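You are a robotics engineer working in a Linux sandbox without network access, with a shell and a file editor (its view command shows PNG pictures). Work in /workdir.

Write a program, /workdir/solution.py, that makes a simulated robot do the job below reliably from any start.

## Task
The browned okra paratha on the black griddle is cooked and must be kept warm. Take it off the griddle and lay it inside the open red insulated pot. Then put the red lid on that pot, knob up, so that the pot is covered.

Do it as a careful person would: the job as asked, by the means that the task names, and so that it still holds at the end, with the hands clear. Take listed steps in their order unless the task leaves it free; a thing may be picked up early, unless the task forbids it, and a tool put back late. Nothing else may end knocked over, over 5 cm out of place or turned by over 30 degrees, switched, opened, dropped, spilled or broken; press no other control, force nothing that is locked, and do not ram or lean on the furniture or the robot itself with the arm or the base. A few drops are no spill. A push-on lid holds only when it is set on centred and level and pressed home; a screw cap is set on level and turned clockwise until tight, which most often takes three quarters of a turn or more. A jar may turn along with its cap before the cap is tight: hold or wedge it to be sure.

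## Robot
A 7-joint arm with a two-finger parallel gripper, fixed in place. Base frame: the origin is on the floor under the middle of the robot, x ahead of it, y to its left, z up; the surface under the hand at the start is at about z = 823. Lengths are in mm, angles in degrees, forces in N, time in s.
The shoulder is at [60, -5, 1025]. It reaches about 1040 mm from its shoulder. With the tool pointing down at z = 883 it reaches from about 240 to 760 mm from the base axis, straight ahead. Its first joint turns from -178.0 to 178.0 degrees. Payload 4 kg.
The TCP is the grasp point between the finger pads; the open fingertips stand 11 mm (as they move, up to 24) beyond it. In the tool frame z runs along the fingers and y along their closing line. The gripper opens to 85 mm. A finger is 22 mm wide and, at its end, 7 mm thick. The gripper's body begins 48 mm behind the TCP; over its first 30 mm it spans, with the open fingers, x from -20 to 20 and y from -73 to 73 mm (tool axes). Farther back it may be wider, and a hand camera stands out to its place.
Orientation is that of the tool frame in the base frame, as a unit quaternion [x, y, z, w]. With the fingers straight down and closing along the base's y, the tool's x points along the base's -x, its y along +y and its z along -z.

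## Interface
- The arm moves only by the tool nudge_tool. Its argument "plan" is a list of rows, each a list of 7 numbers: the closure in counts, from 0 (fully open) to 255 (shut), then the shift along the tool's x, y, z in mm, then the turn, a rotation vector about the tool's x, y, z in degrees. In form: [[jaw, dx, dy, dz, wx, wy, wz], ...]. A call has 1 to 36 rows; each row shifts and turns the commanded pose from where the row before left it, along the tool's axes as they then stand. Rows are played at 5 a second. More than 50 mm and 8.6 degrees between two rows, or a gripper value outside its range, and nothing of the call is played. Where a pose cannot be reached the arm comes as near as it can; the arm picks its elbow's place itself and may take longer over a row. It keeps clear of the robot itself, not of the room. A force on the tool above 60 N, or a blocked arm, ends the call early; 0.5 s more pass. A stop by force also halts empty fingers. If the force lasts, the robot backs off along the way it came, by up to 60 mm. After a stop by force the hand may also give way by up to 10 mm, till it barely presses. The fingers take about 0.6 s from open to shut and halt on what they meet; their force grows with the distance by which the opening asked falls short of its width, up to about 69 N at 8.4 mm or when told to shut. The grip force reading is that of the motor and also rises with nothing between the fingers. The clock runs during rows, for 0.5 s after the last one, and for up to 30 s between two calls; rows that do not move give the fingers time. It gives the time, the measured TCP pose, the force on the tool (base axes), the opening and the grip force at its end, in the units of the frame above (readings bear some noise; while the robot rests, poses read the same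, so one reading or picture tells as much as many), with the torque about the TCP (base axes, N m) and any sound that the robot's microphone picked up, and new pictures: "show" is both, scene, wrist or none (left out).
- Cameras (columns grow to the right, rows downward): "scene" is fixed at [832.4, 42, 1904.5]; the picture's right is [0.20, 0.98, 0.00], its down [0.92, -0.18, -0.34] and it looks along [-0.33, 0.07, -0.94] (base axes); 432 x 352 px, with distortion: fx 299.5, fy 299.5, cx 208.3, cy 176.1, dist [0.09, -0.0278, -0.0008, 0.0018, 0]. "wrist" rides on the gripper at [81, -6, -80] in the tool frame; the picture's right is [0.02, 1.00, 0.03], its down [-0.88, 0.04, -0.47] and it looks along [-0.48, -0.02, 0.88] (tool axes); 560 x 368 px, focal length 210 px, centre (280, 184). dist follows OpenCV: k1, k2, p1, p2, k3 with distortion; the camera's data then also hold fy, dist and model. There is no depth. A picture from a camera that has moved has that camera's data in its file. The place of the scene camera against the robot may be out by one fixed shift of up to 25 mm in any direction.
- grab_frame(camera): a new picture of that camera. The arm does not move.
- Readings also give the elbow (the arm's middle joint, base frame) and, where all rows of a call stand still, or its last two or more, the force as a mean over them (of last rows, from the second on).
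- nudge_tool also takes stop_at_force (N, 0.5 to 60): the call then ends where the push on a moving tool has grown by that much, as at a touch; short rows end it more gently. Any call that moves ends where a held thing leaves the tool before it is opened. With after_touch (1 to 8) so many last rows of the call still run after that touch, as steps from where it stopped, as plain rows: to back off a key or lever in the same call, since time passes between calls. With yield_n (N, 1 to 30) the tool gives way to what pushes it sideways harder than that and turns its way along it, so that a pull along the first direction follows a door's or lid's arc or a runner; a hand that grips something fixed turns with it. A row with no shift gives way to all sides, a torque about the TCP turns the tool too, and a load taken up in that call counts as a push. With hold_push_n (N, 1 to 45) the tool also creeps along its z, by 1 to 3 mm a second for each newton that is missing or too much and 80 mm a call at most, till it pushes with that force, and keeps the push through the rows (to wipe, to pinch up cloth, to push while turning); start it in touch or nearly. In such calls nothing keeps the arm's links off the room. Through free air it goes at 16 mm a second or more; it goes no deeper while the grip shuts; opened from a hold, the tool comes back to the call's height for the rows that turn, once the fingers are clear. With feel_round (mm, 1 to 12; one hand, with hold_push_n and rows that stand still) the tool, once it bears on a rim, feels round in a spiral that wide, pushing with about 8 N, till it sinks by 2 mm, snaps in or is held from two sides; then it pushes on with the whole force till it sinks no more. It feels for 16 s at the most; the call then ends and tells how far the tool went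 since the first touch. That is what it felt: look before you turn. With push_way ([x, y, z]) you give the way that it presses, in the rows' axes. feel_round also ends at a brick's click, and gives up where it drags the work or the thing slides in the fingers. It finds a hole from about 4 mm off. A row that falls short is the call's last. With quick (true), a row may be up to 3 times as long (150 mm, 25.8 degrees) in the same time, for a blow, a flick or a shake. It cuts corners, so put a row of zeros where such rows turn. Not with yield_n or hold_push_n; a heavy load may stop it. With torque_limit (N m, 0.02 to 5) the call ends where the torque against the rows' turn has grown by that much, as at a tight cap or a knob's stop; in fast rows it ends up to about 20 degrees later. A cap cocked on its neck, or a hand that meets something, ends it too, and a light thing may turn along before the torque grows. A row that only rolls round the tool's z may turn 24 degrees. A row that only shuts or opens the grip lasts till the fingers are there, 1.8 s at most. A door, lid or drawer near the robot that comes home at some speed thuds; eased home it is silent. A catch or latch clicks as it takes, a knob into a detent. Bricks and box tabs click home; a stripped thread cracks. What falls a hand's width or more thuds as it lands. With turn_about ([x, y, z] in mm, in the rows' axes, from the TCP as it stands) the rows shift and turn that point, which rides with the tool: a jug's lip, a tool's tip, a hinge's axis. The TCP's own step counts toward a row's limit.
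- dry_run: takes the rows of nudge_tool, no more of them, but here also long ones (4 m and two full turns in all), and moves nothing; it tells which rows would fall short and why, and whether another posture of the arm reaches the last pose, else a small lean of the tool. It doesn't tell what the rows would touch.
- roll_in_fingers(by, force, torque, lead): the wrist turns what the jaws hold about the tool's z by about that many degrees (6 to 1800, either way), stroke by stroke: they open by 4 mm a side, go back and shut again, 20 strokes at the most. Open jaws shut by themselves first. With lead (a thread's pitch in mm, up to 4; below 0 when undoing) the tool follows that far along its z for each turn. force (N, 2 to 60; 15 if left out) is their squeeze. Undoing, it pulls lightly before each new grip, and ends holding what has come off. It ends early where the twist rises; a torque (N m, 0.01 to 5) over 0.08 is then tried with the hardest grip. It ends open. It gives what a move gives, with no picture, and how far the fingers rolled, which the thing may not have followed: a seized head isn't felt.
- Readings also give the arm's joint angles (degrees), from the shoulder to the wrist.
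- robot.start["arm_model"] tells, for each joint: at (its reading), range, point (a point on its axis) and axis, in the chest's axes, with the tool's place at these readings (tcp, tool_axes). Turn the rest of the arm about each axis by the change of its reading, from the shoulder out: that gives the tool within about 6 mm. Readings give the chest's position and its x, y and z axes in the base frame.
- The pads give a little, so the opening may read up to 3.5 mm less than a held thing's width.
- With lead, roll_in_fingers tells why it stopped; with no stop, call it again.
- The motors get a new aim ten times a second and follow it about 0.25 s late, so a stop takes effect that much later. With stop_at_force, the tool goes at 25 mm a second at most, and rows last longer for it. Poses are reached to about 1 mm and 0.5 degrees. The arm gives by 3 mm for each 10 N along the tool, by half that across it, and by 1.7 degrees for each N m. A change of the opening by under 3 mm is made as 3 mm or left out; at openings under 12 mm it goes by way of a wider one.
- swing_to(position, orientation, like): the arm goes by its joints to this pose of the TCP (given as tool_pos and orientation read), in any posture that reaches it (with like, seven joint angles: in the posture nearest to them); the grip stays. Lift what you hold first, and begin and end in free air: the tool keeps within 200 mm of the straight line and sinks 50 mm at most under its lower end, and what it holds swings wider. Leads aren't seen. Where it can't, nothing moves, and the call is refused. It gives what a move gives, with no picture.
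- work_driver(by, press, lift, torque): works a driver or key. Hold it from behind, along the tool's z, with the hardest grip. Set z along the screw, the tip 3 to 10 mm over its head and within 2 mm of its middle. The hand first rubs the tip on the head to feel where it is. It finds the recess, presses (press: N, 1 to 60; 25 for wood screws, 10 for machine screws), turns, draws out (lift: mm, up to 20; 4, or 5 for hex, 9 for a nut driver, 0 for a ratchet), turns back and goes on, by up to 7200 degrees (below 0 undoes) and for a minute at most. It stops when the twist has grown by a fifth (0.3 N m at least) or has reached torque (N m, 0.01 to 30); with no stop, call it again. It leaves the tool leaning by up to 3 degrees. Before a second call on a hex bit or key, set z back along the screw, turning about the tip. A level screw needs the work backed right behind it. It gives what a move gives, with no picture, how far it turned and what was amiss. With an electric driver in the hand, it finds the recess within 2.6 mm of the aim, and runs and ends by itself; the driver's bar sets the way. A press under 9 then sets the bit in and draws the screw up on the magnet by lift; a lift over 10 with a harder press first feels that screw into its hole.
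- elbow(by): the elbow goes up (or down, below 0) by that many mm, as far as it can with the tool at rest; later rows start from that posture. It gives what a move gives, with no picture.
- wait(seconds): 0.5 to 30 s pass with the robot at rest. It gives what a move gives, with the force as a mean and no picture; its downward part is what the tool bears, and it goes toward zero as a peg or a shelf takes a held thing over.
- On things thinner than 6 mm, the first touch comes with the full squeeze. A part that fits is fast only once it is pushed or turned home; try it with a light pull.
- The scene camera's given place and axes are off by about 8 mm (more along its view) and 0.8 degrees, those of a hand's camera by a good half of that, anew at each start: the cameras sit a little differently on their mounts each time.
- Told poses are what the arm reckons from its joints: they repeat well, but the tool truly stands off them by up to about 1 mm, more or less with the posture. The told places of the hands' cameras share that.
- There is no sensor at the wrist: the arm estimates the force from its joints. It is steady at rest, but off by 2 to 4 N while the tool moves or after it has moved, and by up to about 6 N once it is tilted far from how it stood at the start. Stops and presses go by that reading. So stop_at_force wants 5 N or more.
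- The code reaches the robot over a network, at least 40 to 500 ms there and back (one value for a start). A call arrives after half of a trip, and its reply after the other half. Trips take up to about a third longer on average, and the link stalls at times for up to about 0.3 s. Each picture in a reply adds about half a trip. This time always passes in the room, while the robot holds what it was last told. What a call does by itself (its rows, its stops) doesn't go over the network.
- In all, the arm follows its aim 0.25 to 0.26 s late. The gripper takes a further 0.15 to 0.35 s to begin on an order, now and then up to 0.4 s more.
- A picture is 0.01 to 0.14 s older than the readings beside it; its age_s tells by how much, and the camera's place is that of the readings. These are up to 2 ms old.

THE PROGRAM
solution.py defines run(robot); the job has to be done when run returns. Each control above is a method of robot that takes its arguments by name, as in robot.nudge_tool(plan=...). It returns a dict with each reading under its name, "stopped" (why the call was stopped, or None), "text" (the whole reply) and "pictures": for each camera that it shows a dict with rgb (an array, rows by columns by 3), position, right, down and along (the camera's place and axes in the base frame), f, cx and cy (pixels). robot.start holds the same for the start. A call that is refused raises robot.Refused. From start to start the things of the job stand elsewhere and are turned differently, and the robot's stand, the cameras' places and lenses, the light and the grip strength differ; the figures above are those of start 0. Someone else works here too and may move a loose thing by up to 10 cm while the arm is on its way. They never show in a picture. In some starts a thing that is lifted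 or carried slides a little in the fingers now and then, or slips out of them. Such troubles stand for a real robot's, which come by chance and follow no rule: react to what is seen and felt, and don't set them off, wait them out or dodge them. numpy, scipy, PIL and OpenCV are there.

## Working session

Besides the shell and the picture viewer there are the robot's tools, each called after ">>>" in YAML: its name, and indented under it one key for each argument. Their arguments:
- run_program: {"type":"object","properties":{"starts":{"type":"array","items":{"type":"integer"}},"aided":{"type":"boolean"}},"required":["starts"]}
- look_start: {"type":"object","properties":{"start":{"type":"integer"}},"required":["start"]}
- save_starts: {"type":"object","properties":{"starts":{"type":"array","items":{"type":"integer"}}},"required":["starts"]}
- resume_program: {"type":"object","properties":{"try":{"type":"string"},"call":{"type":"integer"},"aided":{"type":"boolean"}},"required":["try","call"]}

Start 0 reads:
time_s: 0.0
tool_pos: [429.8, -163.8, 1127.7]
orientation: [0.001, 1.0, 0.001, 0.0]
ft_force: [0.0, 0.0, 0.0]
moment: [0.0, 0.0, 0.0]
grip_width: 85.3
gripper_force: 0.0
joint angles: [-2.5, 12.7, 28.7, 78.2, -6.2, 90.6, -149.5]
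elbow: [155.1, -9.9, 1435.0]
chest position: [0.0, 0.1, 1024.9]
chest axes: [[1.0, 0.0, 0.0], [0.0, 1.0, 0.0], [0.0, 0.0, 1.0]]
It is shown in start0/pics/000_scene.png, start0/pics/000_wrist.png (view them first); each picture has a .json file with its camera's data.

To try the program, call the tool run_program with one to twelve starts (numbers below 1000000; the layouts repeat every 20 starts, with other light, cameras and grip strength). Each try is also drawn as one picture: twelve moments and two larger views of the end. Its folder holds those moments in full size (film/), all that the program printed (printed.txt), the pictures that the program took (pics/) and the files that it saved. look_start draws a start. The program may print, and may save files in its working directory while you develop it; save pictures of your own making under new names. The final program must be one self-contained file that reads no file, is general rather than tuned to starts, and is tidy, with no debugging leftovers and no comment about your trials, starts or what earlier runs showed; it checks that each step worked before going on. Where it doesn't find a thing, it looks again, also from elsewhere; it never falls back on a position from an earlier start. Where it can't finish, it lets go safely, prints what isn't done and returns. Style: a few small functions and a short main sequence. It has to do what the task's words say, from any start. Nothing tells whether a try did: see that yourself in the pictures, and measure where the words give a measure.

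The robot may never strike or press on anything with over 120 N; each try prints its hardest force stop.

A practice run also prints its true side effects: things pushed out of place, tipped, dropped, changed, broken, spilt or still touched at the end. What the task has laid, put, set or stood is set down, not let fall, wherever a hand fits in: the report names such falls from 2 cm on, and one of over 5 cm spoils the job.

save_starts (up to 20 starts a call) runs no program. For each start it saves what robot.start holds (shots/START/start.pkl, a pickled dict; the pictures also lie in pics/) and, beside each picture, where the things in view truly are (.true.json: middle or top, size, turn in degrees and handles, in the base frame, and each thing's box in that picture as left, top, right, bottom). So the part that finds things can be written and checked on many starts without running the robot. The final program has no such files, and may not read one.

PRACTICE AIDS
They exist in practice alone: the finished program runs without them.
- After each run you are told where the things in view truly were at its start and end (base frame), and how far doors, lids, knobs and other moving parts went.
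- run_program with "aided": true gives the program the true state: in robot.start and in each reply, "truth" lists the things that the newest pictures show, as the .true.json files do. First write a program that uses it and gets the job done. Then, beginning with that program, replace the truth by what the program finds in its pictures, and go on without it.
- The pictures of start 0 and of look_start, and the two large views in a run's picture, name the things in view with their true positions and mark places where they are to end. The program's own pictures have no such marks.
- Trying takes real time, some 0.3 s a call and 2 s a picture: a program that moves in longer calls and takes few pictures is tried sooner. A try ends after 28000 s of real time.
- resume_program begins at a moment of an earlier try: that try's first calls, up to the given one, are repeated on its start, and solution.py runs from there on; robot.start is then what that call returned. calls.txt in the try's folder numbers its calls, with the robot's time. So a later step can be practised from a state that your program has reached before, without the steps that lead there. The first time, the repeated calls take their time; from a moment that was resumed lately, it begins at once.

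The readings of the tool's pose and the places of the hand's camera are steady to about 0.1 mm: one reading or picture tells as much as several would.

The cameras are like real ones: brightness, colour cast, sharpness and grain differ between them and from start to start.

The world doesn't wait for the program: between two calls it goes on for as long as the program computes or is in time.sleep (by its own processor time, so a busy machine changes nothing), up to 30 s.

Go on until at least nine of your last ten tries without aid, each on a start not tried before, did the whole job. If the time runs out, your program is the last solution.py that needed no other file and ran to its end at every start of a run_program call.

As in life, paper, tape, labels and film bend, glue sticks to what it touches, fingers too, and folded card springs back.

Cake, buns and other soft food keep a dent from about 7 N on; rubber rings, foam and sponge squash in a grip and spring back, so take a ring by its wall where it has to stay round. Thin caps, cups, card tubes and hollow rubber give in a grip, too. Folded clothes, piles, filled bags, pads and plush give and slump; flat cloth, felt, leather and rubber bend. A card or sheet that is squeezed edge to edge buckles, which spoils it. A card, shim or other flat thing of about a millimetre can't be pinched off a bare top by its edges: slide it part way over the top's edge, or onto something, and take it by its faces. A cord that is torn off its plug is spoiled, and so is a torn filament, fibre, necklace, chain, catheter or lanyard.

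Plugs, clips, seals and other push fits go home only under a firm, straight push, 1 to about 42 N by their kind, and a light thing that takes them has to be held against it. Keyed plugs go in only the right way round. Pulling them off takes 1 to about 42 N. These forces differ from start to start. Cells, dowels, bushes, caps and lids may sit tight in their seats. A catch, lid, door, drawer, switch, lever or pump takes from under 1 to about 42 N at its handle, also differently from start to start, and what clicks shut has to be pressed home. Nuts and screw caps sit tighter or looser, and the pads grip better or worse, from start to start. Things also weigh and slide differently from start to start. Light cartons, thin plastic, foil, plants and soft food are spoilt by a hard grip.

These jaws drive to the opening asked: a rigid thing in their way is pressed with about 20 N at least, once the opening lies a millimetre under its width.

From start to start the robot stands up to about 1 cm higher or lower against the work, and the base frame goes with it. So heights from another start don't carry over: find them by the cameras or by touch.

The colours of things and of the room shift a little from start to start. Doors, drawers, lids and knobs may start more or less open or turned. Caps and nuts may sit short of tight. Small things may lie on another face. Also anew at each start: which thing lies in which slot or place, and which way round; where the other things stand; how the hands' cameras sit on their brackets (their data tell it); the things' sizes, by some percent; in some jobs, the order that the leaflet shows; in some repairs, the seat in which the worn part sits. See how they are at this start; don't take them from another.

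```bash
cd /workdir; ls -laR . | head -50; cat start0/pics/*.json; nproc; python -V
```

```text
.:
total 16
drwxr-xr-x  4 agent agent 4096 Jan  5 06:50 .
drwxr-xr-x 22 root  root  4096 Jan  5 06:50 ..
drwxr-xr-x  2 agent agent 4096 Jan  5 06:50 pics
drwxr-xr-x  3 agent agent 4096 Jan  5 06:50 start0

./pics:
total 8
drwxr-xr-x 2 agent agent 4096 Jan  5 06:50 .
drwxr-xr-x 4 agent agent 4096 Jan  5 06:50 ..

./start0:
total 12
drwxr-xr-x 3 agent agent 4096 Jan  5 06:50 .
drwxr-xr-x 4 agent agent 4096 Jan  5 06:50 ..
drwxr-xr-x 2 agent agent 4096 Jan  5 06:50 pics

./start0/pics:
total 568
drwxr-xr-x 2 agent agent   4096 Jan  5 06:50 .
drwxr-xr-x 3 agent agent   4096 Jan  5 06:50 ..
-rw-r--r-- 1 agent agent    270 Jan  1  1970 000_scene.json
-rw-r--r-- 1 agent agent 224020 Jan  1  1970 000_scene.png
-rw-r--r-- 1 agent agent    197 Jan  1  1970 000_wrist.json
-rw-r--r-- 1 agent agent 338528 Jan  1  1970 000_wrist.png
{"position": [832.4, 42.0, 1904.5], "right": [0.1954, 0.9807, 0.0], "down": [0.9221, -0.1837, -0.3406], "along": [-0.334, 0.0665, -0.9402], "f": 299.5, "cx": 208.3, "cy": 176.1, "fy": 299.5, "dist": [0.09, -0.0278, -0.0008, 0.0018, 0], "model": "radial", "age_s": 0.034}{"position": [347.8, -169.0, 1206.8], "right": [-0.0192, 0.9993, -0.0338], "down": [0.8799, 0.033, 0.474], "along": [0.4749, -0.0206, -0.8799], "f": 210.0, "cx": 280.0, "cy": 184.0, "age_s": 0.048}2
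Python 3.13.15
```

View /workdir/start0/pics/000_scene.png

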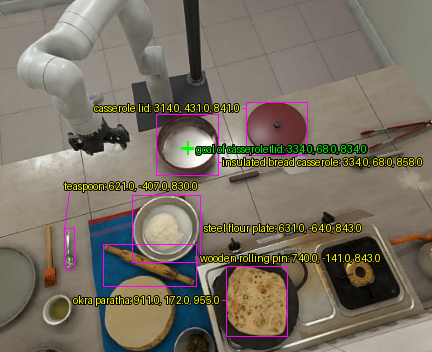

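View /workdir/start0/pics/000_wrist.png

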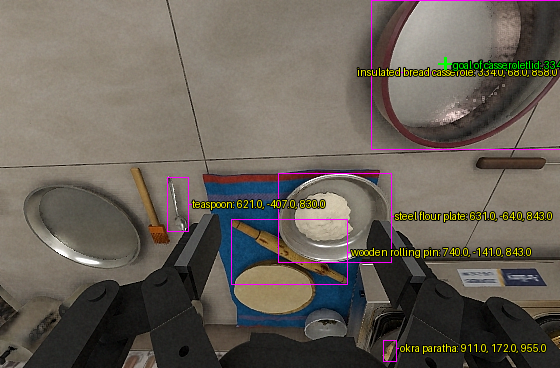

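>>> save_starts:
  starts: [0,1,2,3,4,5,6,7,8,9,10,11,12,13,14,15,16,17,18,19]

```text
shots/0: start.pkl, pics/000_scene.true.json, pics/000_wrist.true.json
shots/1: start.pkl, pics/000_scene.true.json, pics/000_wrist.true.json
shots/2: start.pkl, pics/000_scene.true.json, pics/000_wrist.true.json
shots/3: start.pkl, pics/000_scene.true.json, pics/000_wrist.true.json
shots/4: start.pkl, pics/000_scene.true.json, pics/000_wrist.true.json
shots/5: start.pkl, pics/000_scene.true.json, pics/000_wrist.true.json
shots/6: start.pkl, pics/000_scene.true.json, pics/000_wrist.true.json
shots/7: start.pkl, pics/000_scene.true.json, pics/000_wrist.true.json
shots/8: start.pkl, pics/000_scene.true.json, pics/000_wrist.true.json
shots/9: start.pkl, pics/000_scene.true.json, pics/000_wrist.true.json
shots/10: start.pkl, pics/000_scene.true.json, pics/000_wrist.true.json
shots/11: start.pkl, pics/000_scene.true.json, pics/000_wrist.true.json
shots/12: start.pkl, pics/000_scene.true.json, pics/000_wrist.true.json
shots/13: start.pkl, pics/000_scene.true.json, pics/000_wrist.true.json
shots/14: start.pkl, pics/000_scene.true.json, pics/000_wrist.true.json
shots/15: start.pkl, pics/000_scene.true.json, pics/000_wrist.true.json
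shots/16: start.pkl, pics/000_scene.true.json, pics/000_wrist.true.json
shots/17: start.pkl, pics/000_scene.true.json, pics/000_wrist.true.json
shots/18: start.pkl, pics/000_scene.true.json, pics/000_wrist.true.json
shots/19: start.pkl, pics/000_scene.true.json, pics/000_wrist.true.json
```

>>> look_start:
  start: 1

```text
time_s: 0.0
tool_pos: [374.9, 33.3, 1177.3]
orientation: [0.001, 1.0, 0.0, 0.0]
ft_force: [0.0, 0.0, 0.0]
moment: [0.0, 0.0, 0.0]
grip_width: 85.2
gripper_force: 0.1
joint angles: [115.3, -27.8, 69.1, 83.3, 26.9, 105.5, 139.1]
elbow: [150.0, -169.1, 1400.0]
chest position: [-0.1, -0.0, 1024.7]
chest axes: [[1.0, -0.0003, 0.0], [0.0003, 1.0, 0.0], [0.0, 0.0, 1.0]]
pictures: runs/002_start1/pics/000_scene.png, runs/002_start1/pics/000_wrist.png
```

```bash
cd /workdir; cat shots/0/pics/000_scene.true.json; echo; cat shots/0/pics/000_wrist.true.json; echo; ls shots/0/pics; python -c "
import pickle
d=pickle.load(open('shots/0/start.pkl','rb'))
for k,v in d.items():
    if k!='pictures': print(k,repr(v))
for k,v in d['pictures'].items(): print(k,{a:(b if a!='rgb' else b.shape) for a,b in v.items()})
import numpy as np,cv2
for g in range(4):
  ims=[]
  for i in range(g*6,g*6+6):
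    d=pickle.load(open(f'shots/{i%20}/start.pkl','rb'))
    im=cv2.resize(d['pictures']['scene']['rgb'][:,:,::-1],(648,528),interpolation=cv2.INTER_CUBIC)
    cv2.putText(im,str(i),(5,25),0,0.8,(0,255,255),2)
    ims.append(im)
  cv2.imwrite(f'pics/m{g}.png',np.vstack([np.hstack(ims[:3]),np.hstack(ims[3:])]))
d=pickle.load(open('shots/0/start.pkl','rb'))
cv2.imwrite('pics/s0.png',cv2.resize(d['pictures']['scene']['rgb'][:,:,::-1],None,fx=3.5,fy=3.5,interpolation=cv2.INTER_CUBIC))
"
```

```text
{"time_s": 0.0, "things": [{"name": "okra paratha", "centre": [911.0, 172.0, 955.0], "corners": [[1001.0, 222.0, 957.0], [867.0, 259.0, 957.0], [812.0, 141.0, 959.0], [951.0, 84.0, 956.0]], "top_z": 960.0, "box": [226, 266, 287, 336]}, {"name": "casserole", "top": [334.0, 68.0, 831.0], "size": [150.0, 150.0], "yaw": 9.0}, {"name": "casserole lid", "centre": [314.0, 431.0, 841.0], "size": [241.0, 241.0, 37.0], "yaw": -72.0, "tilt": 0, "foot_top_z": [823.0, 860.0], "box": [246, 102, 307, 155]}, {"name": "insulated bread casserole", "centre": [334.0, 68.0, 858.0], "size": [232.0, 232.0, 71.0], "yaw": 9.0, "tilt": 0, "foot_top_z": [823.0, 894.0], "box": [156, 114, 218, 175]}, {"name": "steel flour plate", "centre": [631.0, -64.0, 843.0], "size": [232.0, 232.0, 35.0], "yaw": -86.0, "tilt": 0, "foot_top_z": [826.0, 861.0], "box": [132, 195, 200, 262]}, {"name": "wooden rolling pin", "centre": [740.0, -141.0, 843.0], "size": [334.0, 35.0, 35.0], "yaw": -123.0, "tilt": 0, "foot_top_z": [826.0, 861.0], "box": [103, 244, 196, 286]}, {"name": "teaspoon", "centre": [621.0, -407.0, 830.0], "size": [140.0, 29.0, 14.0], "yaw": 3.0, "tilt": 0, "foot_top_z": [823.0, 837.0], "handles": [[602.0, -409.0, 829.0]], "box": [64, 228, 74, 268]}]}
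{"time_s": 0.0, "things": [{"name": "okra paratha", "centre": [911.0, 172.0, 955.0], "corners": [[1001.0, 222.0, 957.0], [867.0, 259.0, 957.0], [812.0, 141.0, 959.0], [951.0, 84.0, 956.0]], "top_z": 960.0, "box": [383, 340, 396, 361]}, {"name": "casserole", "top": [334.0, 68.0, 831.0], "size": [150.0, 150.0], "yaw": 9.0}, {"name": "casserole lid", "centre": [314.0, 431.0, 841.0], "size": [241.0, 241.0, 37.0], "yaw": -72.0, "tilt": 0, "foot_top_z": [823.0, 860.0]}, {"name": "insulated bread casserole", "centre": [334.0, 68.0, 858.0], "size": [232.0, 232.0, 71.0], "yaw": 9.0, "tilt": 0, "foot_top_z": [823.0, 894.0], "box": [371, 0, 560, 149]}, {"name": "steel flour plate", "centre": [631.0, -64.0, 843.0], "size": [232.0, 232.0, 35.0], "yaw": -86.0, "tilt": 0, "foot_top_z": [826.0, 861.0], "box": [278, 173, 391, 262]}, {"name": "wooden rolling pin", "centre": [740.0, -141.0, 843.0], "size": [334.0, 35.0, 35.0], "yaw": -123.0, "tilt": 0, "foot_top_z": [826.0, 861.0], "box": [231, 219, 347, 284]}, {"name": "teaspoon", "centre": [621.0, -407.0, 830.0], "size": [140.0, 29.0, 14.0], "yaw": 3.0, "tilt": 0, "foot_top_z": [823.0, 837.0], "handles": [[602.0, -409.0, 829.0]], "box": [167, 177, 188, 231]}]}
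000_scene.json
000_scene.png
000_scene.true.json
000_wrist.json
000_wrist.png
000_wrist.true.json
stopped None
text 'time_s: 0.0\ntool_pos: [429.8, -163.8, 1127.7]\norientation: [0.001, 1.0, 0.001, 0.0]\nft_force: [0.0, 0.0, 0.0]\nmoment: [0.0, 0.0, 0.0]\ngrip_width: 85.3\ngripper_force: 0.0\njoint angles: [-2.5, 12.7, 28.7, 78.2, -6.2, 90.6, -149.5]\nelbow: [155.1, -9.9, 1435.0]\nchest position: [0.0, 0.1, 1024.9]\nchest axes: [[1.0, 0.0, 0.0], [0.0, 1.0, 0.0], [0.0, 0.0, 1.0]]'
time_s 0.0
tool_pos [429.8, -163.8, 1127.7]
orientation [0.001, 1.0, 0.001, 0.0]
ft_force [0.0, 0.0, 0.0]
moment [0.0, 0.0, 0.0]
grip_width 85.3
gripper_force 0.0
joint angles [-2.5, 12.7, 28.7, 78.2, -6.2, 90.6, -149.5]
elbow [155.1, -9.9, 1435.0]
chest position [0.0, 0.1, 1024.9]
chest axes [[1.0, 0.0, 0.0], [0.0, 1.0, 0.0], [0.0, 0.0, 1.0]]
arm_model {'at': [-2.46, 12.73, 28.74, 78.22, -6.16, 90.57, -149.54], 'range': [[-175.0, 175.0], [-126.0, 126.0], [-175.0, 175.0], [2.0, 145.0], [-175.0, 175.0], [-117.0, 117.0], [-175.0, 175.0]], 'point': [[60.0, 0.0, -128.4], [59.8, -5.4, 0.0], [105.8, -13.7, 205.2], [155.3, -10.3, 409.7], [338.1, -110.7, 411.2], [429.4, -164.4, 412.2], [429.6, -164.1, 244.8]], 'axis': [[0.0, 0.0, 1.0], [0.0429, 0.9991, 0.0], [-0.2201, 0.0095, -0.9754], [0.5062, 0.8559, -0.1059], [-0.8612, 0.5082, -0.01], [0.5082, 0.8613, 0.0013], [-0.0008, -0.0011, 1.0]], 'slides': [False, False, False, False, False, False, False], 'tcp': [429.7, -163.9, 102.7], 'tool_axes': [[-1.0, 0.0014, -0.0008], [0.0014, 1.0, 0.0011], [0.0008, 0.0011, -1.0]]}
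scene {'position': array([ 832.4,   42. , 1904.5]), 'right': array([0.1954, 0.9807, 0.    ]), 'down': array([ 0.9221, -0.1837, -0.3406]), 'along': array([-0.334 ,  0.0665, -0.9402]), 'f': 299.5, 'cx': 208.3, 'cy': 176.1, 'fy': 299.5, 'dist': array([ 0.09  , -0.0278, -0.0008,  0.0018,  0.    ]), 'model': 'radial', 'age_s': 0.034, 'rgb': (352, 432, 3)}
wrist {'position': array([ 347.8, -169. , 1206.8]), 'right': array([-0.0192,  0.9993, -0.0338]), 'down': array([0.8799, 0.033 , 0.474 ]), 'along': array([ 0.4749, -0.0206, -0.8799]), 'f': 210.0, 'cx': 280.0, 'cy': 184.0, 'age_s': 0.048, 'rgb': (368, 560, 3)}
```

View /workdir/pics/s0.png

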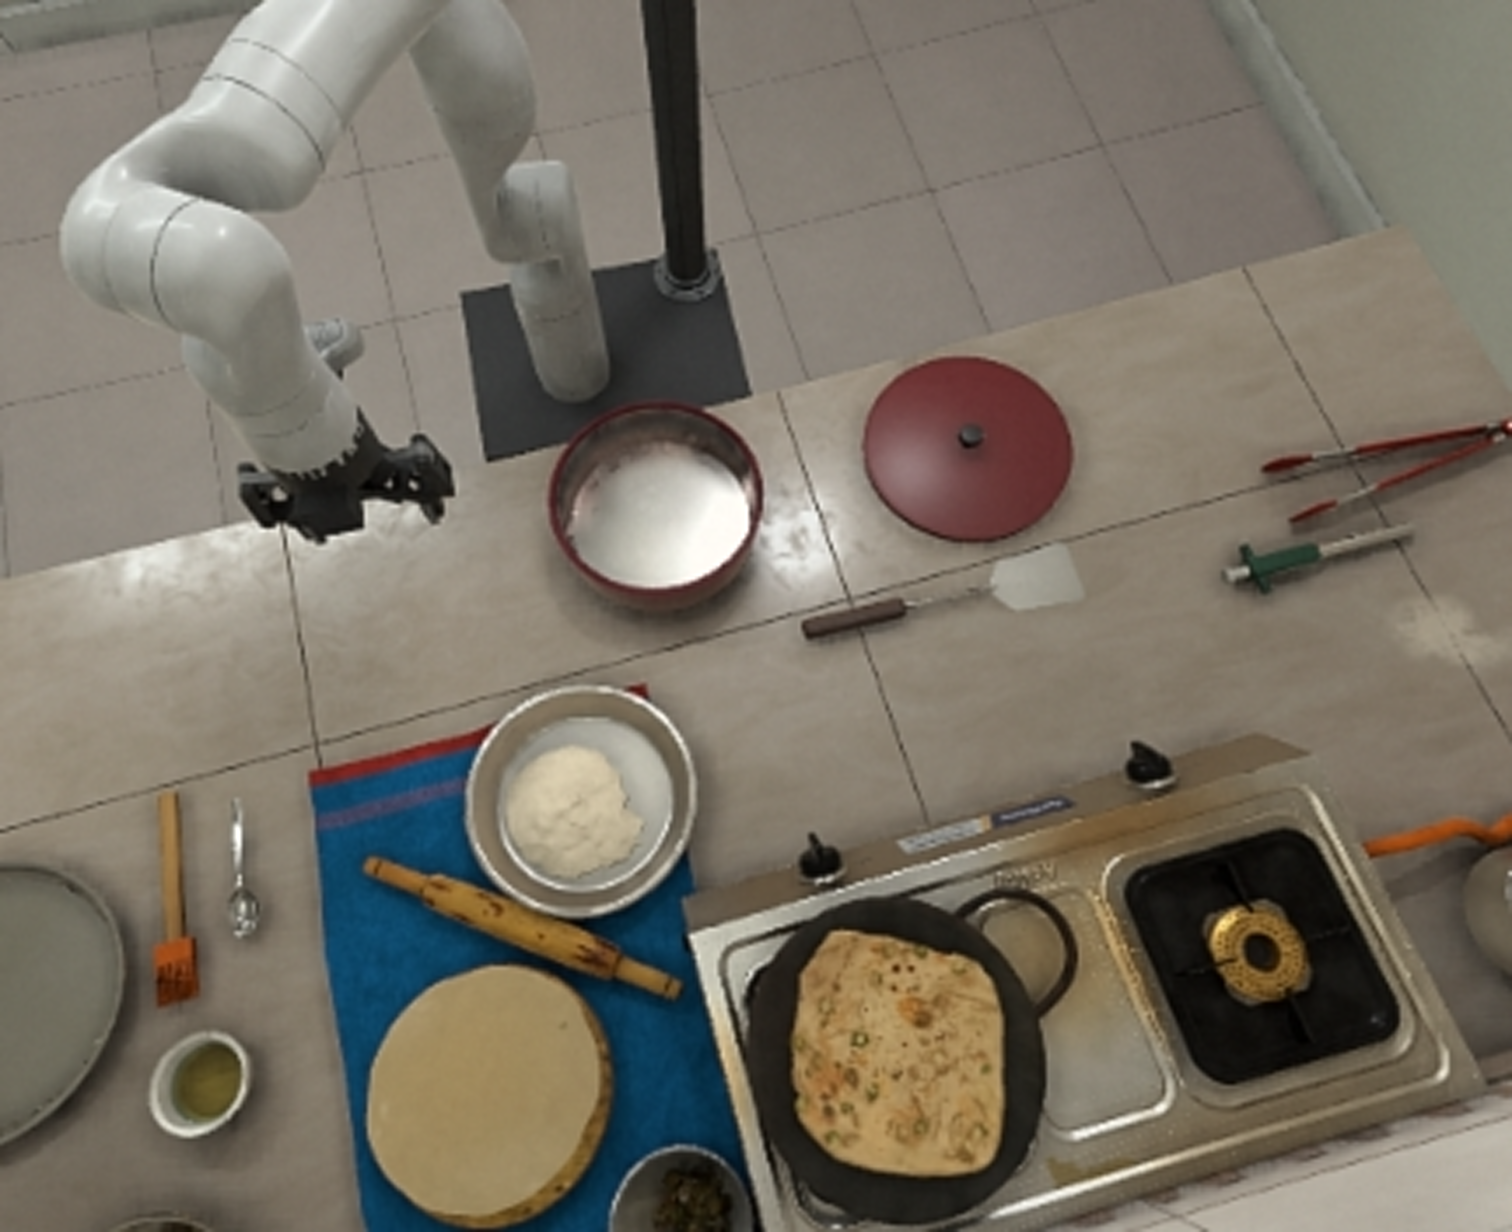

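View /workdir/pics/m0.png

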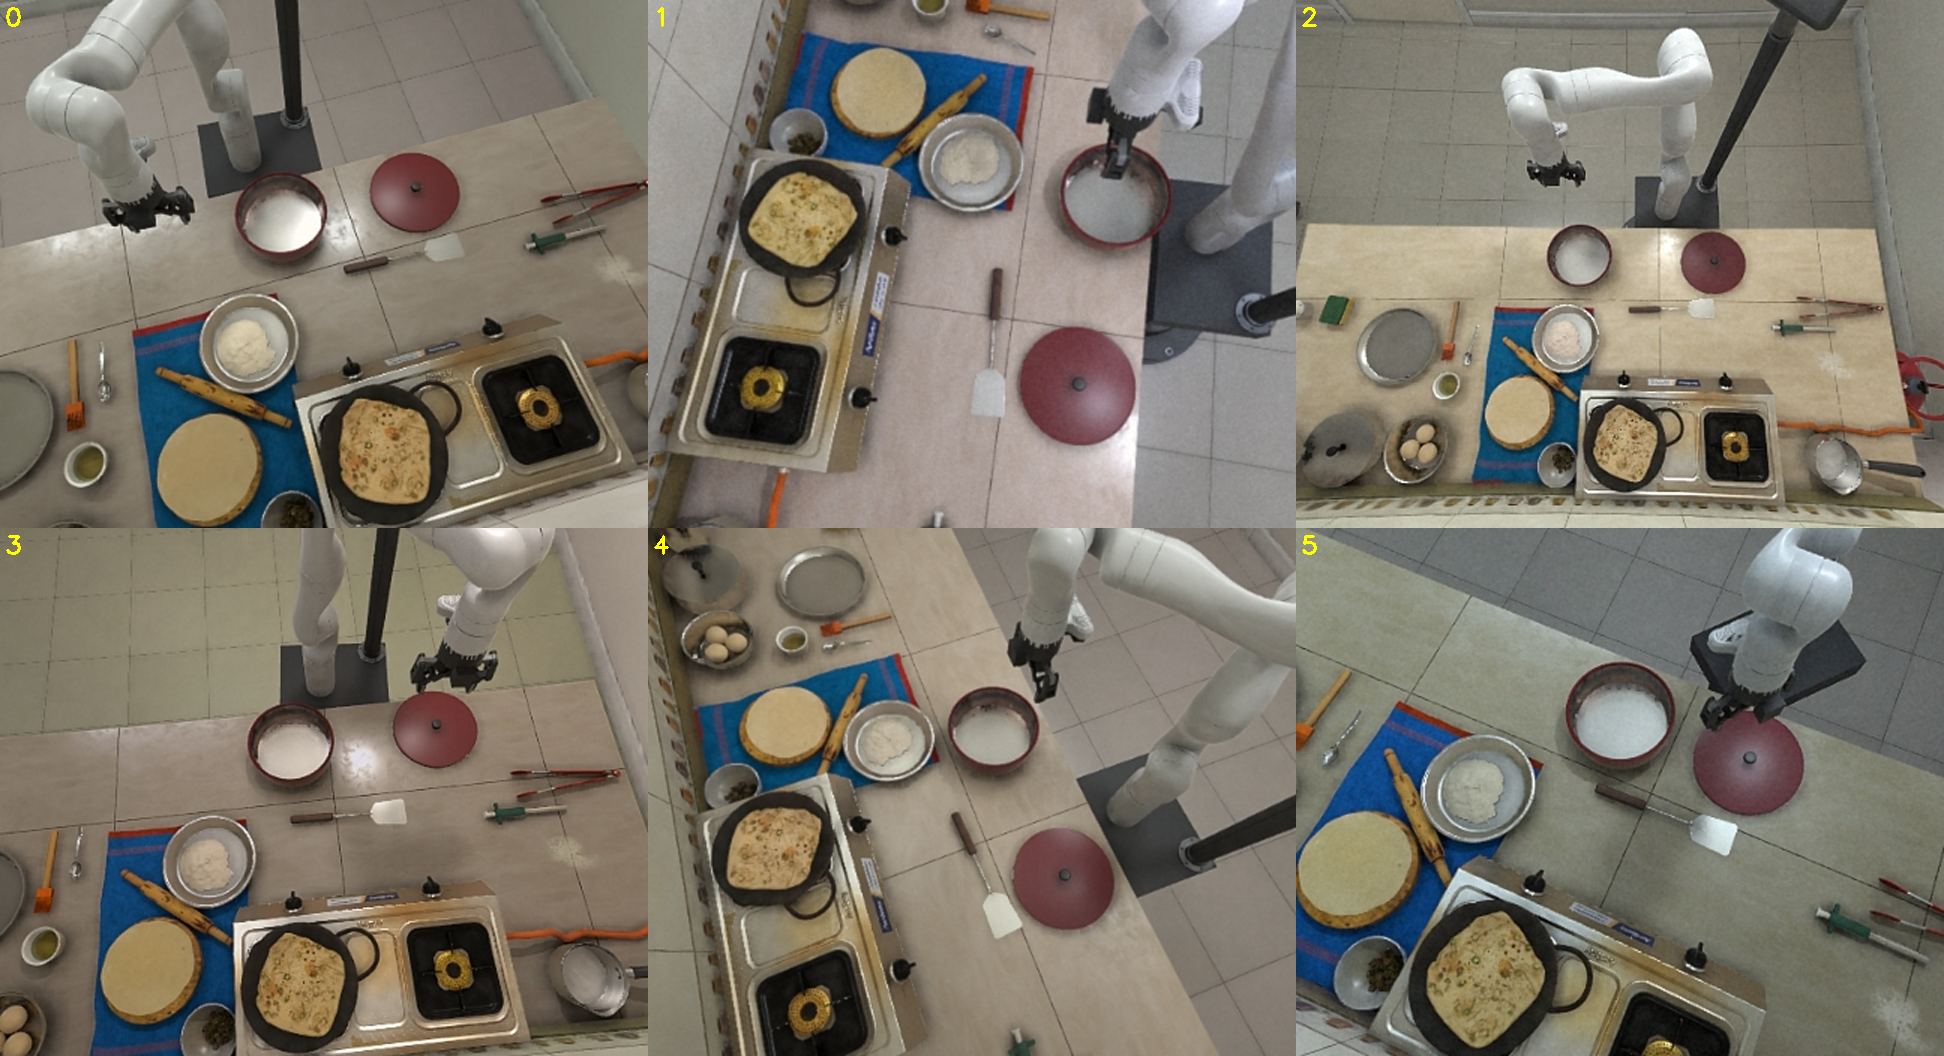

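```bash
cd /workdir; python -c "
import pickle,json
for i in range(20):
    d=pickle.load(open(f'shots/{i}/start.pkl','rb'))
    T={}
    for c in ('scene','wrist'):
        for t in json.load(open(f'shots/{i}/pics/000_{c}.true.json'))['things']: T[t['name']]=t
    p=T['okra paratha'];c=T['insulated bread casserole'];l=T['casserole lid']
    print(i,d['tool_pos'],d['joint angles'])
    print('   P',p['centre'],p['top_z'],p['corners'])
    print('   pot',c['centre'],c['size'],c['foot_top_z'],c['yaw'],'lid',l['centre'],l['size'],l['foot_top_z'],l['tilt'])
    s=d['pictures']['scene'];w=d['pictures']['wrist']
    print('   cam',s['position'],s['f'],s['rgb'].shape,w['f'],w['rgb'].shape,w['position']-d['tool_pos'],w['along'],[k for k in T if k not in ('okra paratha','insulated bread casserole','casserole lid','casserole','steel flour plate','wooden rolling pin','teaspoon')])
"
```

```text
0 [429.8, -163.8, 1127.7] [-2.5, 12.7, 28.7, 78.2, -6.2, 90.6, -149.5]
   P [911.0, 172.0, 955.0] 960.0 [[1001.0, 222.0, 957.0], [867.0, 259.0, 957.0], [812.0, 141.0, 959.0], [951.0, 84.0, 956.0]]
   pot [334.0, 68.0, 858.0] [232.0, 232.0, 71.0] [823.0, 894.0] 9.0 lid [314.0, 431.0, 841.0] [241.0, 241.0, 37.0] [823.0, 860.0] 0
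   cam [ 832.4   42.  1904.5] 299.5 (352, 432, 3) 210.0 (368, 560, 3) [-82.   -5.2  79.1] [ 0.4749 -0.0206 -0.8799] []
1 [374.9, 33.3, 1177.3] [115.3, -27.8, 69.1, 83.3, 26.9, 105.5, 139.1]
   P [916.0, 148.0, 951.0] 955.0 [[1010.0, 190.0, 953.0], [880.0, 238.0, 952.0], [815.0, 126.0, 954.0], [949.0, 58.0, 951.0]]
   pot [301.0, -13.0, 854.0] [232.0, 232.0, 71.0] [818.0, 889.0] -91.0 lid [334.0, 386.0, 837.0] [241.0, 241.0, 37.0] [818.0, 855.0] 0
   cam [ 506.   445.2 1941.8] 349.2 (352, 432, 3) 167.6 (368, 560, 3) [-80.9  -4.   75.5] [ 0.4346  0.0559 -0.8988] ['steel turner']
2 [155.4, -342.1, 1152.9] [-74.6, 5.6, 0.0, 80.9, 0.0, 93.4, -105.3]
   P [883.0, -154.0, 951.0] 955.0 [[977.0, -111.0, 953.0], [846.0, -64.0, 952.0], [782.0, -177.0, 954.0], [917.0, -244.0, 951.0]]
   pot [297.0, -327.0, 854.0] [232.0, 232.0, 71.0] [818.0, 889.0] -117.0 lid [304.0, 161.0, 837.0] [241.0, 241.0, 37.0] [818.0, 855.0] 0
   cam [ 593.1 -135.8 1991.9] 213.6 (352, 432, 3) 179.6 (368, 560, 3) [-82.7   1.   79. ] [ 0.3898  0.0476 -0.9197] []
3 [365.1, 252.9, 1193.5] [37.4, 12.3, -2.9, 65.4, 0.6, 102.2, 140.0]
   P [917.0, -50.0, 958.0] 963.0 [[1006.0, 0.0, 960.0], [872.0, 37.0, 960.0], [818.0, -81.0, 962.0], [957.0, -137.0, 959.0]]
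   pot [330.0, -80.0, 861.0] [232.0, 232.0, 71.0] [825.0, 896.0] -63.0 lid [273.0, 324.0, 844.0] [241.0, 241.0, 37.0] [825.0, 862.0] 0
   cam [ 818.3   29.7 1921.4] 279.2 (352, 432, 3) 185.8 (368, 560, 3) [-83.8   1.4  75.3] [ 0.4982 -0.0486 -0.8657] ['lighter plunger']
4 [286.7, -243.6, 1129.9] [-44.7, 2.4, 2.8, 88.7, -0.2, 88.9, -132.5]
   P [888.0, -147.0, 957.0] 962.0 [[981.0, -104.0, 959.0], [850.0, -57.0, 959.0], [787.0, -171.0, 961.0], [921.0, -237.0, 958.0]]
   pot [333.0, -289.0, 860.0] [232.0, 232.0, 71.0] [825.0, 896.0] -14.0 lid [313.0, 112.0, 843.0] [241.0, 241.0, 37.0] [825.0, 862.0] 0
   cam [ 592.2  197.2 1910.3] 292.8 (352, 432, 3) 193.4 (368, 560, 3) [-76.    1.6  77.1] [ 0.4272 -0.0315 -0.9036] ['steel turner']
5 [266.1, -265.5, 1119.5] [-50.8, 3.0, 1.7, 89.9, -0.1, 87.2, -127.5]
   P [443.0, -822.0, 948.0] 953.0 [[536.0, -865.0, 950.0], [487.0, -735.0, 950.0], [360.0, -760.0, 951.0], [396.0, -905.0, 949.0]]
   pot [77.0, -401.0, 851.0] [232.0, 232.0, 71.0] [815.0, 886.0] -122.0 lid [279.0, -194.0, 834.0] [241.0, 241.0, 37.0] [815.0, 852.0] 0
   cam [ 500.8 -566.8 1903.5] 348.5 (352, 432, 3) 191.8 (368, 560, 3) [-84.9   2.9  79.1] [ 0.4592 -0.0476 -0.887 ] ['steel turner', 'left burner knob']
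6 [375.7, 23.0, 1194.5] [111.9, -24.3, 71.7, 79.8, 24.1, 106.7, 145.5]
   P [887.0, -194.0, 954.0] 959.0 [[981.0, -153.0, 956.0], [851.0, -104.0, 956.0], [786.0, -216.0, 957.0], [919.0, -285.0, 955.0]]
   pot [285.0, -261.0, 857.0] [232.0, 232.0, 71.0] [821.0, 892.0] 178.0 lid [273.0, 88.0, 840.0] [241.0, 241.0, 37.0] [821.0, 858.0] 0
   cam [ 669.5  -36.4 1937.2] 291.0 (352, 432, 3) 196.0 (368, 560, 3) [-82.9  -0.6  80. ] [ 0.3513  0.0285 -0.9358] ['steel turner']
7 [461.5, 0.6, 1122.8] [127.3, -36.1, 84.2, 80.6, 36.7, 100.9, 143.7]
   P [891.0, -124.0, 950.0] 955.0 [[982.0, -77.0, 952.0], [849.0, -36.0, 952.0], [791.0, -153.0, 954.0], [928.0, -213.0, 951.0]]
   pot [289.0, -175.0, 853.0] [232.0, 232.0, 71.0] [818.0, 889.0] 107.0 lid [272.0, 344.0, 836.0] [241.0, 241.0, 37.0] [818.0, 855.0] 0
   cam [ 499.9 -261.2 1925.3] 301.0 (352, 432, 3) 171.4 (368, 560, 3) [-82.1   4.5  74.3] [ 0.4345  0.0075 -0.9006] ['steel turner', 'right burner knob', 'left burner knob']
8 [374.9, -28.0, 1197.0] [105.8, -27.8, 68.8, 79.3, 27.2, 109.1, 150.4]
   P [899.0, -147.0, 944.0] 948.0 [[992.0, -104.0, 945.0], [861.0, -58.0, 945.0], [798.0, -171.0, 947.0], [933.0, -237.0, 944.0]]
   pot [285.0, -339.0, 847.0] [232.0, 232.0, 71.0] [811.0, 882.0] -84.0 lid [291.0, -13.0, 829.0] [241.0, 241.0, 37.0] [811.0, 848.0] 0
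   cam [ 628.8 -353.3 1915.8] 348.9 (352, 432, 3) 173.3 (368, 560, 3) [-80.8  -4.1  80.5] [ 0.4349  0.0478 -0.8992] ['steel turner']
9 [262.3, -269.7, 1189.5] [-31.6, 3.4, 23.9, 76.9, -1.4, 100.0, -124.8]
   P [920.0, -98.0, 962.0] 967.0 [[1013.0, -53.0, 964.0], [881.0, -9.0, 964.0], [820.0, -124.0, 966.0], [956.0, -187.0, 963.0]]
   pot [339.0, -253.0, 865.0] [232.0, 232.0, 71.0] [829.0, 901.0] -2.0 lid [295.0, 259.0, 848.0] [241.0, 241.0, 37.0] [829.0, 866.0] 0
   cam [ 878.4   19.1 1937.6] 307.4 (352, 432, 3) 198.0 (368, 560, 3) [-75.4  -0.7  76.3] [ 0.4982  0.0648 -0.8646] []
10 [390.5, -242.7, 1121.5] [-15.6, 13.5, 28.0, 78.3, -6.3, 89.7, -137.0]
   P [916.0, -126.0, 949.0] 954.0 [[1008.0, -79.0, 951.0], [875.0, -37.0, 951.0], [816.0, -153.0, 953.0], [953.0, -214.0, 950.0]]
   pot [348.0, -133.0, 852.0] [232.0, 232.0, 71.0] [817.0, 888.0] -90.0 lid [327.0, 119.0, 835.0] [241.0, 241.0, 37.0] [817.0, 854.0] 0
   cam [ 783.5 -148.8 1888.6] 276.5 (352, 432, 3) 208.2 (368, 560, 3) [-81.8  -1.8  80.5] [ 0.3743 -0.0251 -0.927 ] ['steel turner', 'right burner knob']
11 [376.5, -341.1, 1128.6] [-34.4, 21.4, 21.0, 65.7, -7.5, 94.2, -126.6]
   P [871.0, -269.0, 956.0] 961.0 [[969.0, -236.0, 958.0], [844.0, -175.0, 958.0], [768.0, -281.0, 960.0], [894.0, -362.0, 957.0]]
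   pot [264.0, -457.0, 859.0] [232.0, 232.0, 71.0] [823.0, 895.0] -78.0 lid [289.0, 106.0, 842.0] [241.0, 241.0, 37.0] [823.0, 860.0] 0
   cam [ 462.8 -323.3 2038.3] 263.7 (352, 432, 3) 174.3 (368, 560, 3) [-75.8   2.6  77.8] [ 0.3971  0.0641 -0.9156] ['steel turner', 'right burner knob']
12 [212.1, -310.4, 1167.9] [-40.4, 4.2, 26.5, 80.2, -1.9, 96.1, -113.4]
   P [659.0, -643.0, 956.0] 961.0 [[756.0, -676.0, 958.0], [694.0, -552.0, 958.0], [569.0, -591.0, 960.0], [621.0, -732.0, 957.0]]
   pot [103.0, -410.0, 859.0] [232.0, 232.0, 71.0] [823.0, 895.0] -116.0 lid [402.0, -38.0, 842.0] [241.0, 241.0, 37.0] [823.0, 860.0] 0
   cam [ 418.3 -651.1 1950.9] 305.2 (352, 432, 3) 206.8 (368, 560, 3) [-84.3   0.5  77.3] [ 0.429   0.0673 -0.9008] ['steel turner']
13 [236.5, -292.4, 1206.4] [-37.3, 4.5, 24.9, 72.6, -2.0, 103.2, -118.4]
   P [894.0, -154.0, 954.0] 959.0 [[988.0, -112.0, 956.0], [857.0, -64.0, 956.0], [793.0, -176.0, 958.0], [926.0, -244.0, 955.0]]
   pot [346.0, -342.0, 857.0] [232.0, 232.0, 71.0] [822.0, 893.0] -105.0 lid [292.0, 108.0, 840.0] [241.0, 241.0, 37.0] [822.0, 859.0] 0
   cam [ 602.3  -60.5 1981.4] 216.5 (352, 432, 3) 188.6 (368, 560, 3) [-76.9   3.6  80.1] [ 0.3955 -0.0312 -0.918 ] []
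14 [160.1, -339.8, 1129.0] [-72.9, 5.4, 0.9, 85.5, -0.1, 89.1, -106.1]
   P [870.0, -250.0, 957.0] 962.0 [[967.0, -216.0, 959.0], [840.0, -157.0, 959.0], [767.0, -265.0, 961.0], [895.0, -343.0, 958.0]]
   pot [270.0, -384.0, 860.0] [232.0, 232.0, 71.0] [824.0, 895.0] 83.0 lid [323.0, 70.0, 843.0] [241.0, 241.0, 37.0] [824.0, 861.0] 0
   cam [ 511.9   43.3 1953.5] 352.2 (352, 432, 3) 183.5 (368, 560, 3) [-76.5  -0.1  78.4] [ 0.453   0.0494 -0.8902] []
15 [359.5, 111.6, 1215.9] [126.4, -18.0, 78.9, 74.8, 18.6, 107.8, 137.9]
   P [881.0, -117.0, 943.0] 948.0 [[975.0, -73.0, 945.0], [843.0, -28.0, 945.0], [781.0, -142.0, 947.0], [915.0, -207.0, 944.0]]
   pot [266.0, -296.0, 846.0] [232.0, 232.0, 71.0] [810.0, 881.0] -176.0 lid [303.0, 239.0, 829.0] [241.0, 241.0, 37.0] [810.0, 847.0] 0
   cam [ 866.2   80.3 2267.7] 438.3 (352, 432, 3) 199.9 (368, 560, 3) [-83.7   4.2  75.6] [ 0.3725  0.0032 -0.9281] []
16 [172.7, -334.0, 1124.3] [-71.4, 5.3, 0.2, 86.6, 0.0, 88.2, -108.4]
   P [501.0, -790.0, 952.0] 957.0 [[594.0, -833.0, 954.0], [545.0, -703.0, 954.0], [417.0, -728.0, 956.0], [454.0, -873.0, 953.0]]
   pot [21.0, -405.0, 855.0] [232.0, 232.0, 71.0] [820.0, 891.0] -63.0 lid [332.0, -145.0, 838.0] [241.0, 241.0, 37.0] [820.0, 857.0] 0
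   cam [ 156.6 -474.6 1953.1] 297.0 (352, 432, 3) 207.2 (368, 560, 3) [-85.3   0.2  78.6] [ 0.3565 -0.0525 -0.9329] ['steel turner']
17 [387.6, -187.8, 1131.5] [-2.0, 9.0, 34.2, 82.2, -5.0, 90.3, -144.1]
   P [917.0, -126.0, 959.0] 964.0 [[1011.0, -84.0, 961.0], [880.0, -36.0, 961.0], [816.0, -148.0, 963.0], [949.0, -216.0, 960.0]]
   pot [317.0, -173.0, 862.0] [232.0, 232.0, 71.0] [827.0, 898.0] -6.0 lid [323.0, 105.0, 845.0] [241.0, 241.0, 37.0] [827.0, 864.0] 0
   cam [ 535.6  184.5 1925.1] 309.8 (352, 432, 3) 179.7 (368, 560, 3) [-79.9   3.8  82.1] [ 0.39   -0.0572 -0.919 ] ['steel turner', 'right burner knob']
18 [456.4, -58.4, 1131.4] [44.9, 31.3, 94.6, 79.2, -32.0, 101.5, -136.7]
   P [914.0, -95.0, 959.0] 964.0 [[1009.0, -55.0, 961.0], [880.0, -3.0, 961.0], [812.0, -114.0, 963.0], [943.0, -186.0, 960.0]]
   pot [316.0, -278.0, 862.0] [232.0, 232.0, 71.0] [826.0, 897.0] -42.0 lid [341.0, 117.0, 845.0] [241.0, 241.0, 37.0] [826.0, 863.0] 0
   cam [6.6180e+02 3.0000e-01 2.2997e+03] 386.3 (352, 432, 3) 166.9 (368, 560, 3) [-79.3  -4.7  76. ] [ 0.4253 -0.0249 -0.9047] ['steel turner', 'right burner knob']
19 [221.6, -303.5, 1148.7] [-62.3, 4.1, 0.0, 83.5, 0.0, 92.5, -117.9]
   P [879.0, -178.0, 951.0] 955.0 [[974.0, -138.0, 953.0], [845.0, -87.0, 952.0], [777.0, -198.0, 954.0], [909.0, -269.0, 951.0]]
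   pot [281.0, -273.0, 854.0] [232.0, 232.0, 71.0] [818.0, 889.0] 101.0 lid [319.0, 325.0, 837.0] [241.0, 241.0, 37.0] [818.0, 855.0] 0
   cam [ 626.8  173.3 1987.2] 294.7 (352, 432, 3) 180.4 (368, 560, 3) [-82.6  -0.3  77.8] [ 0.3553 -0.038  -0.934 ] []
```

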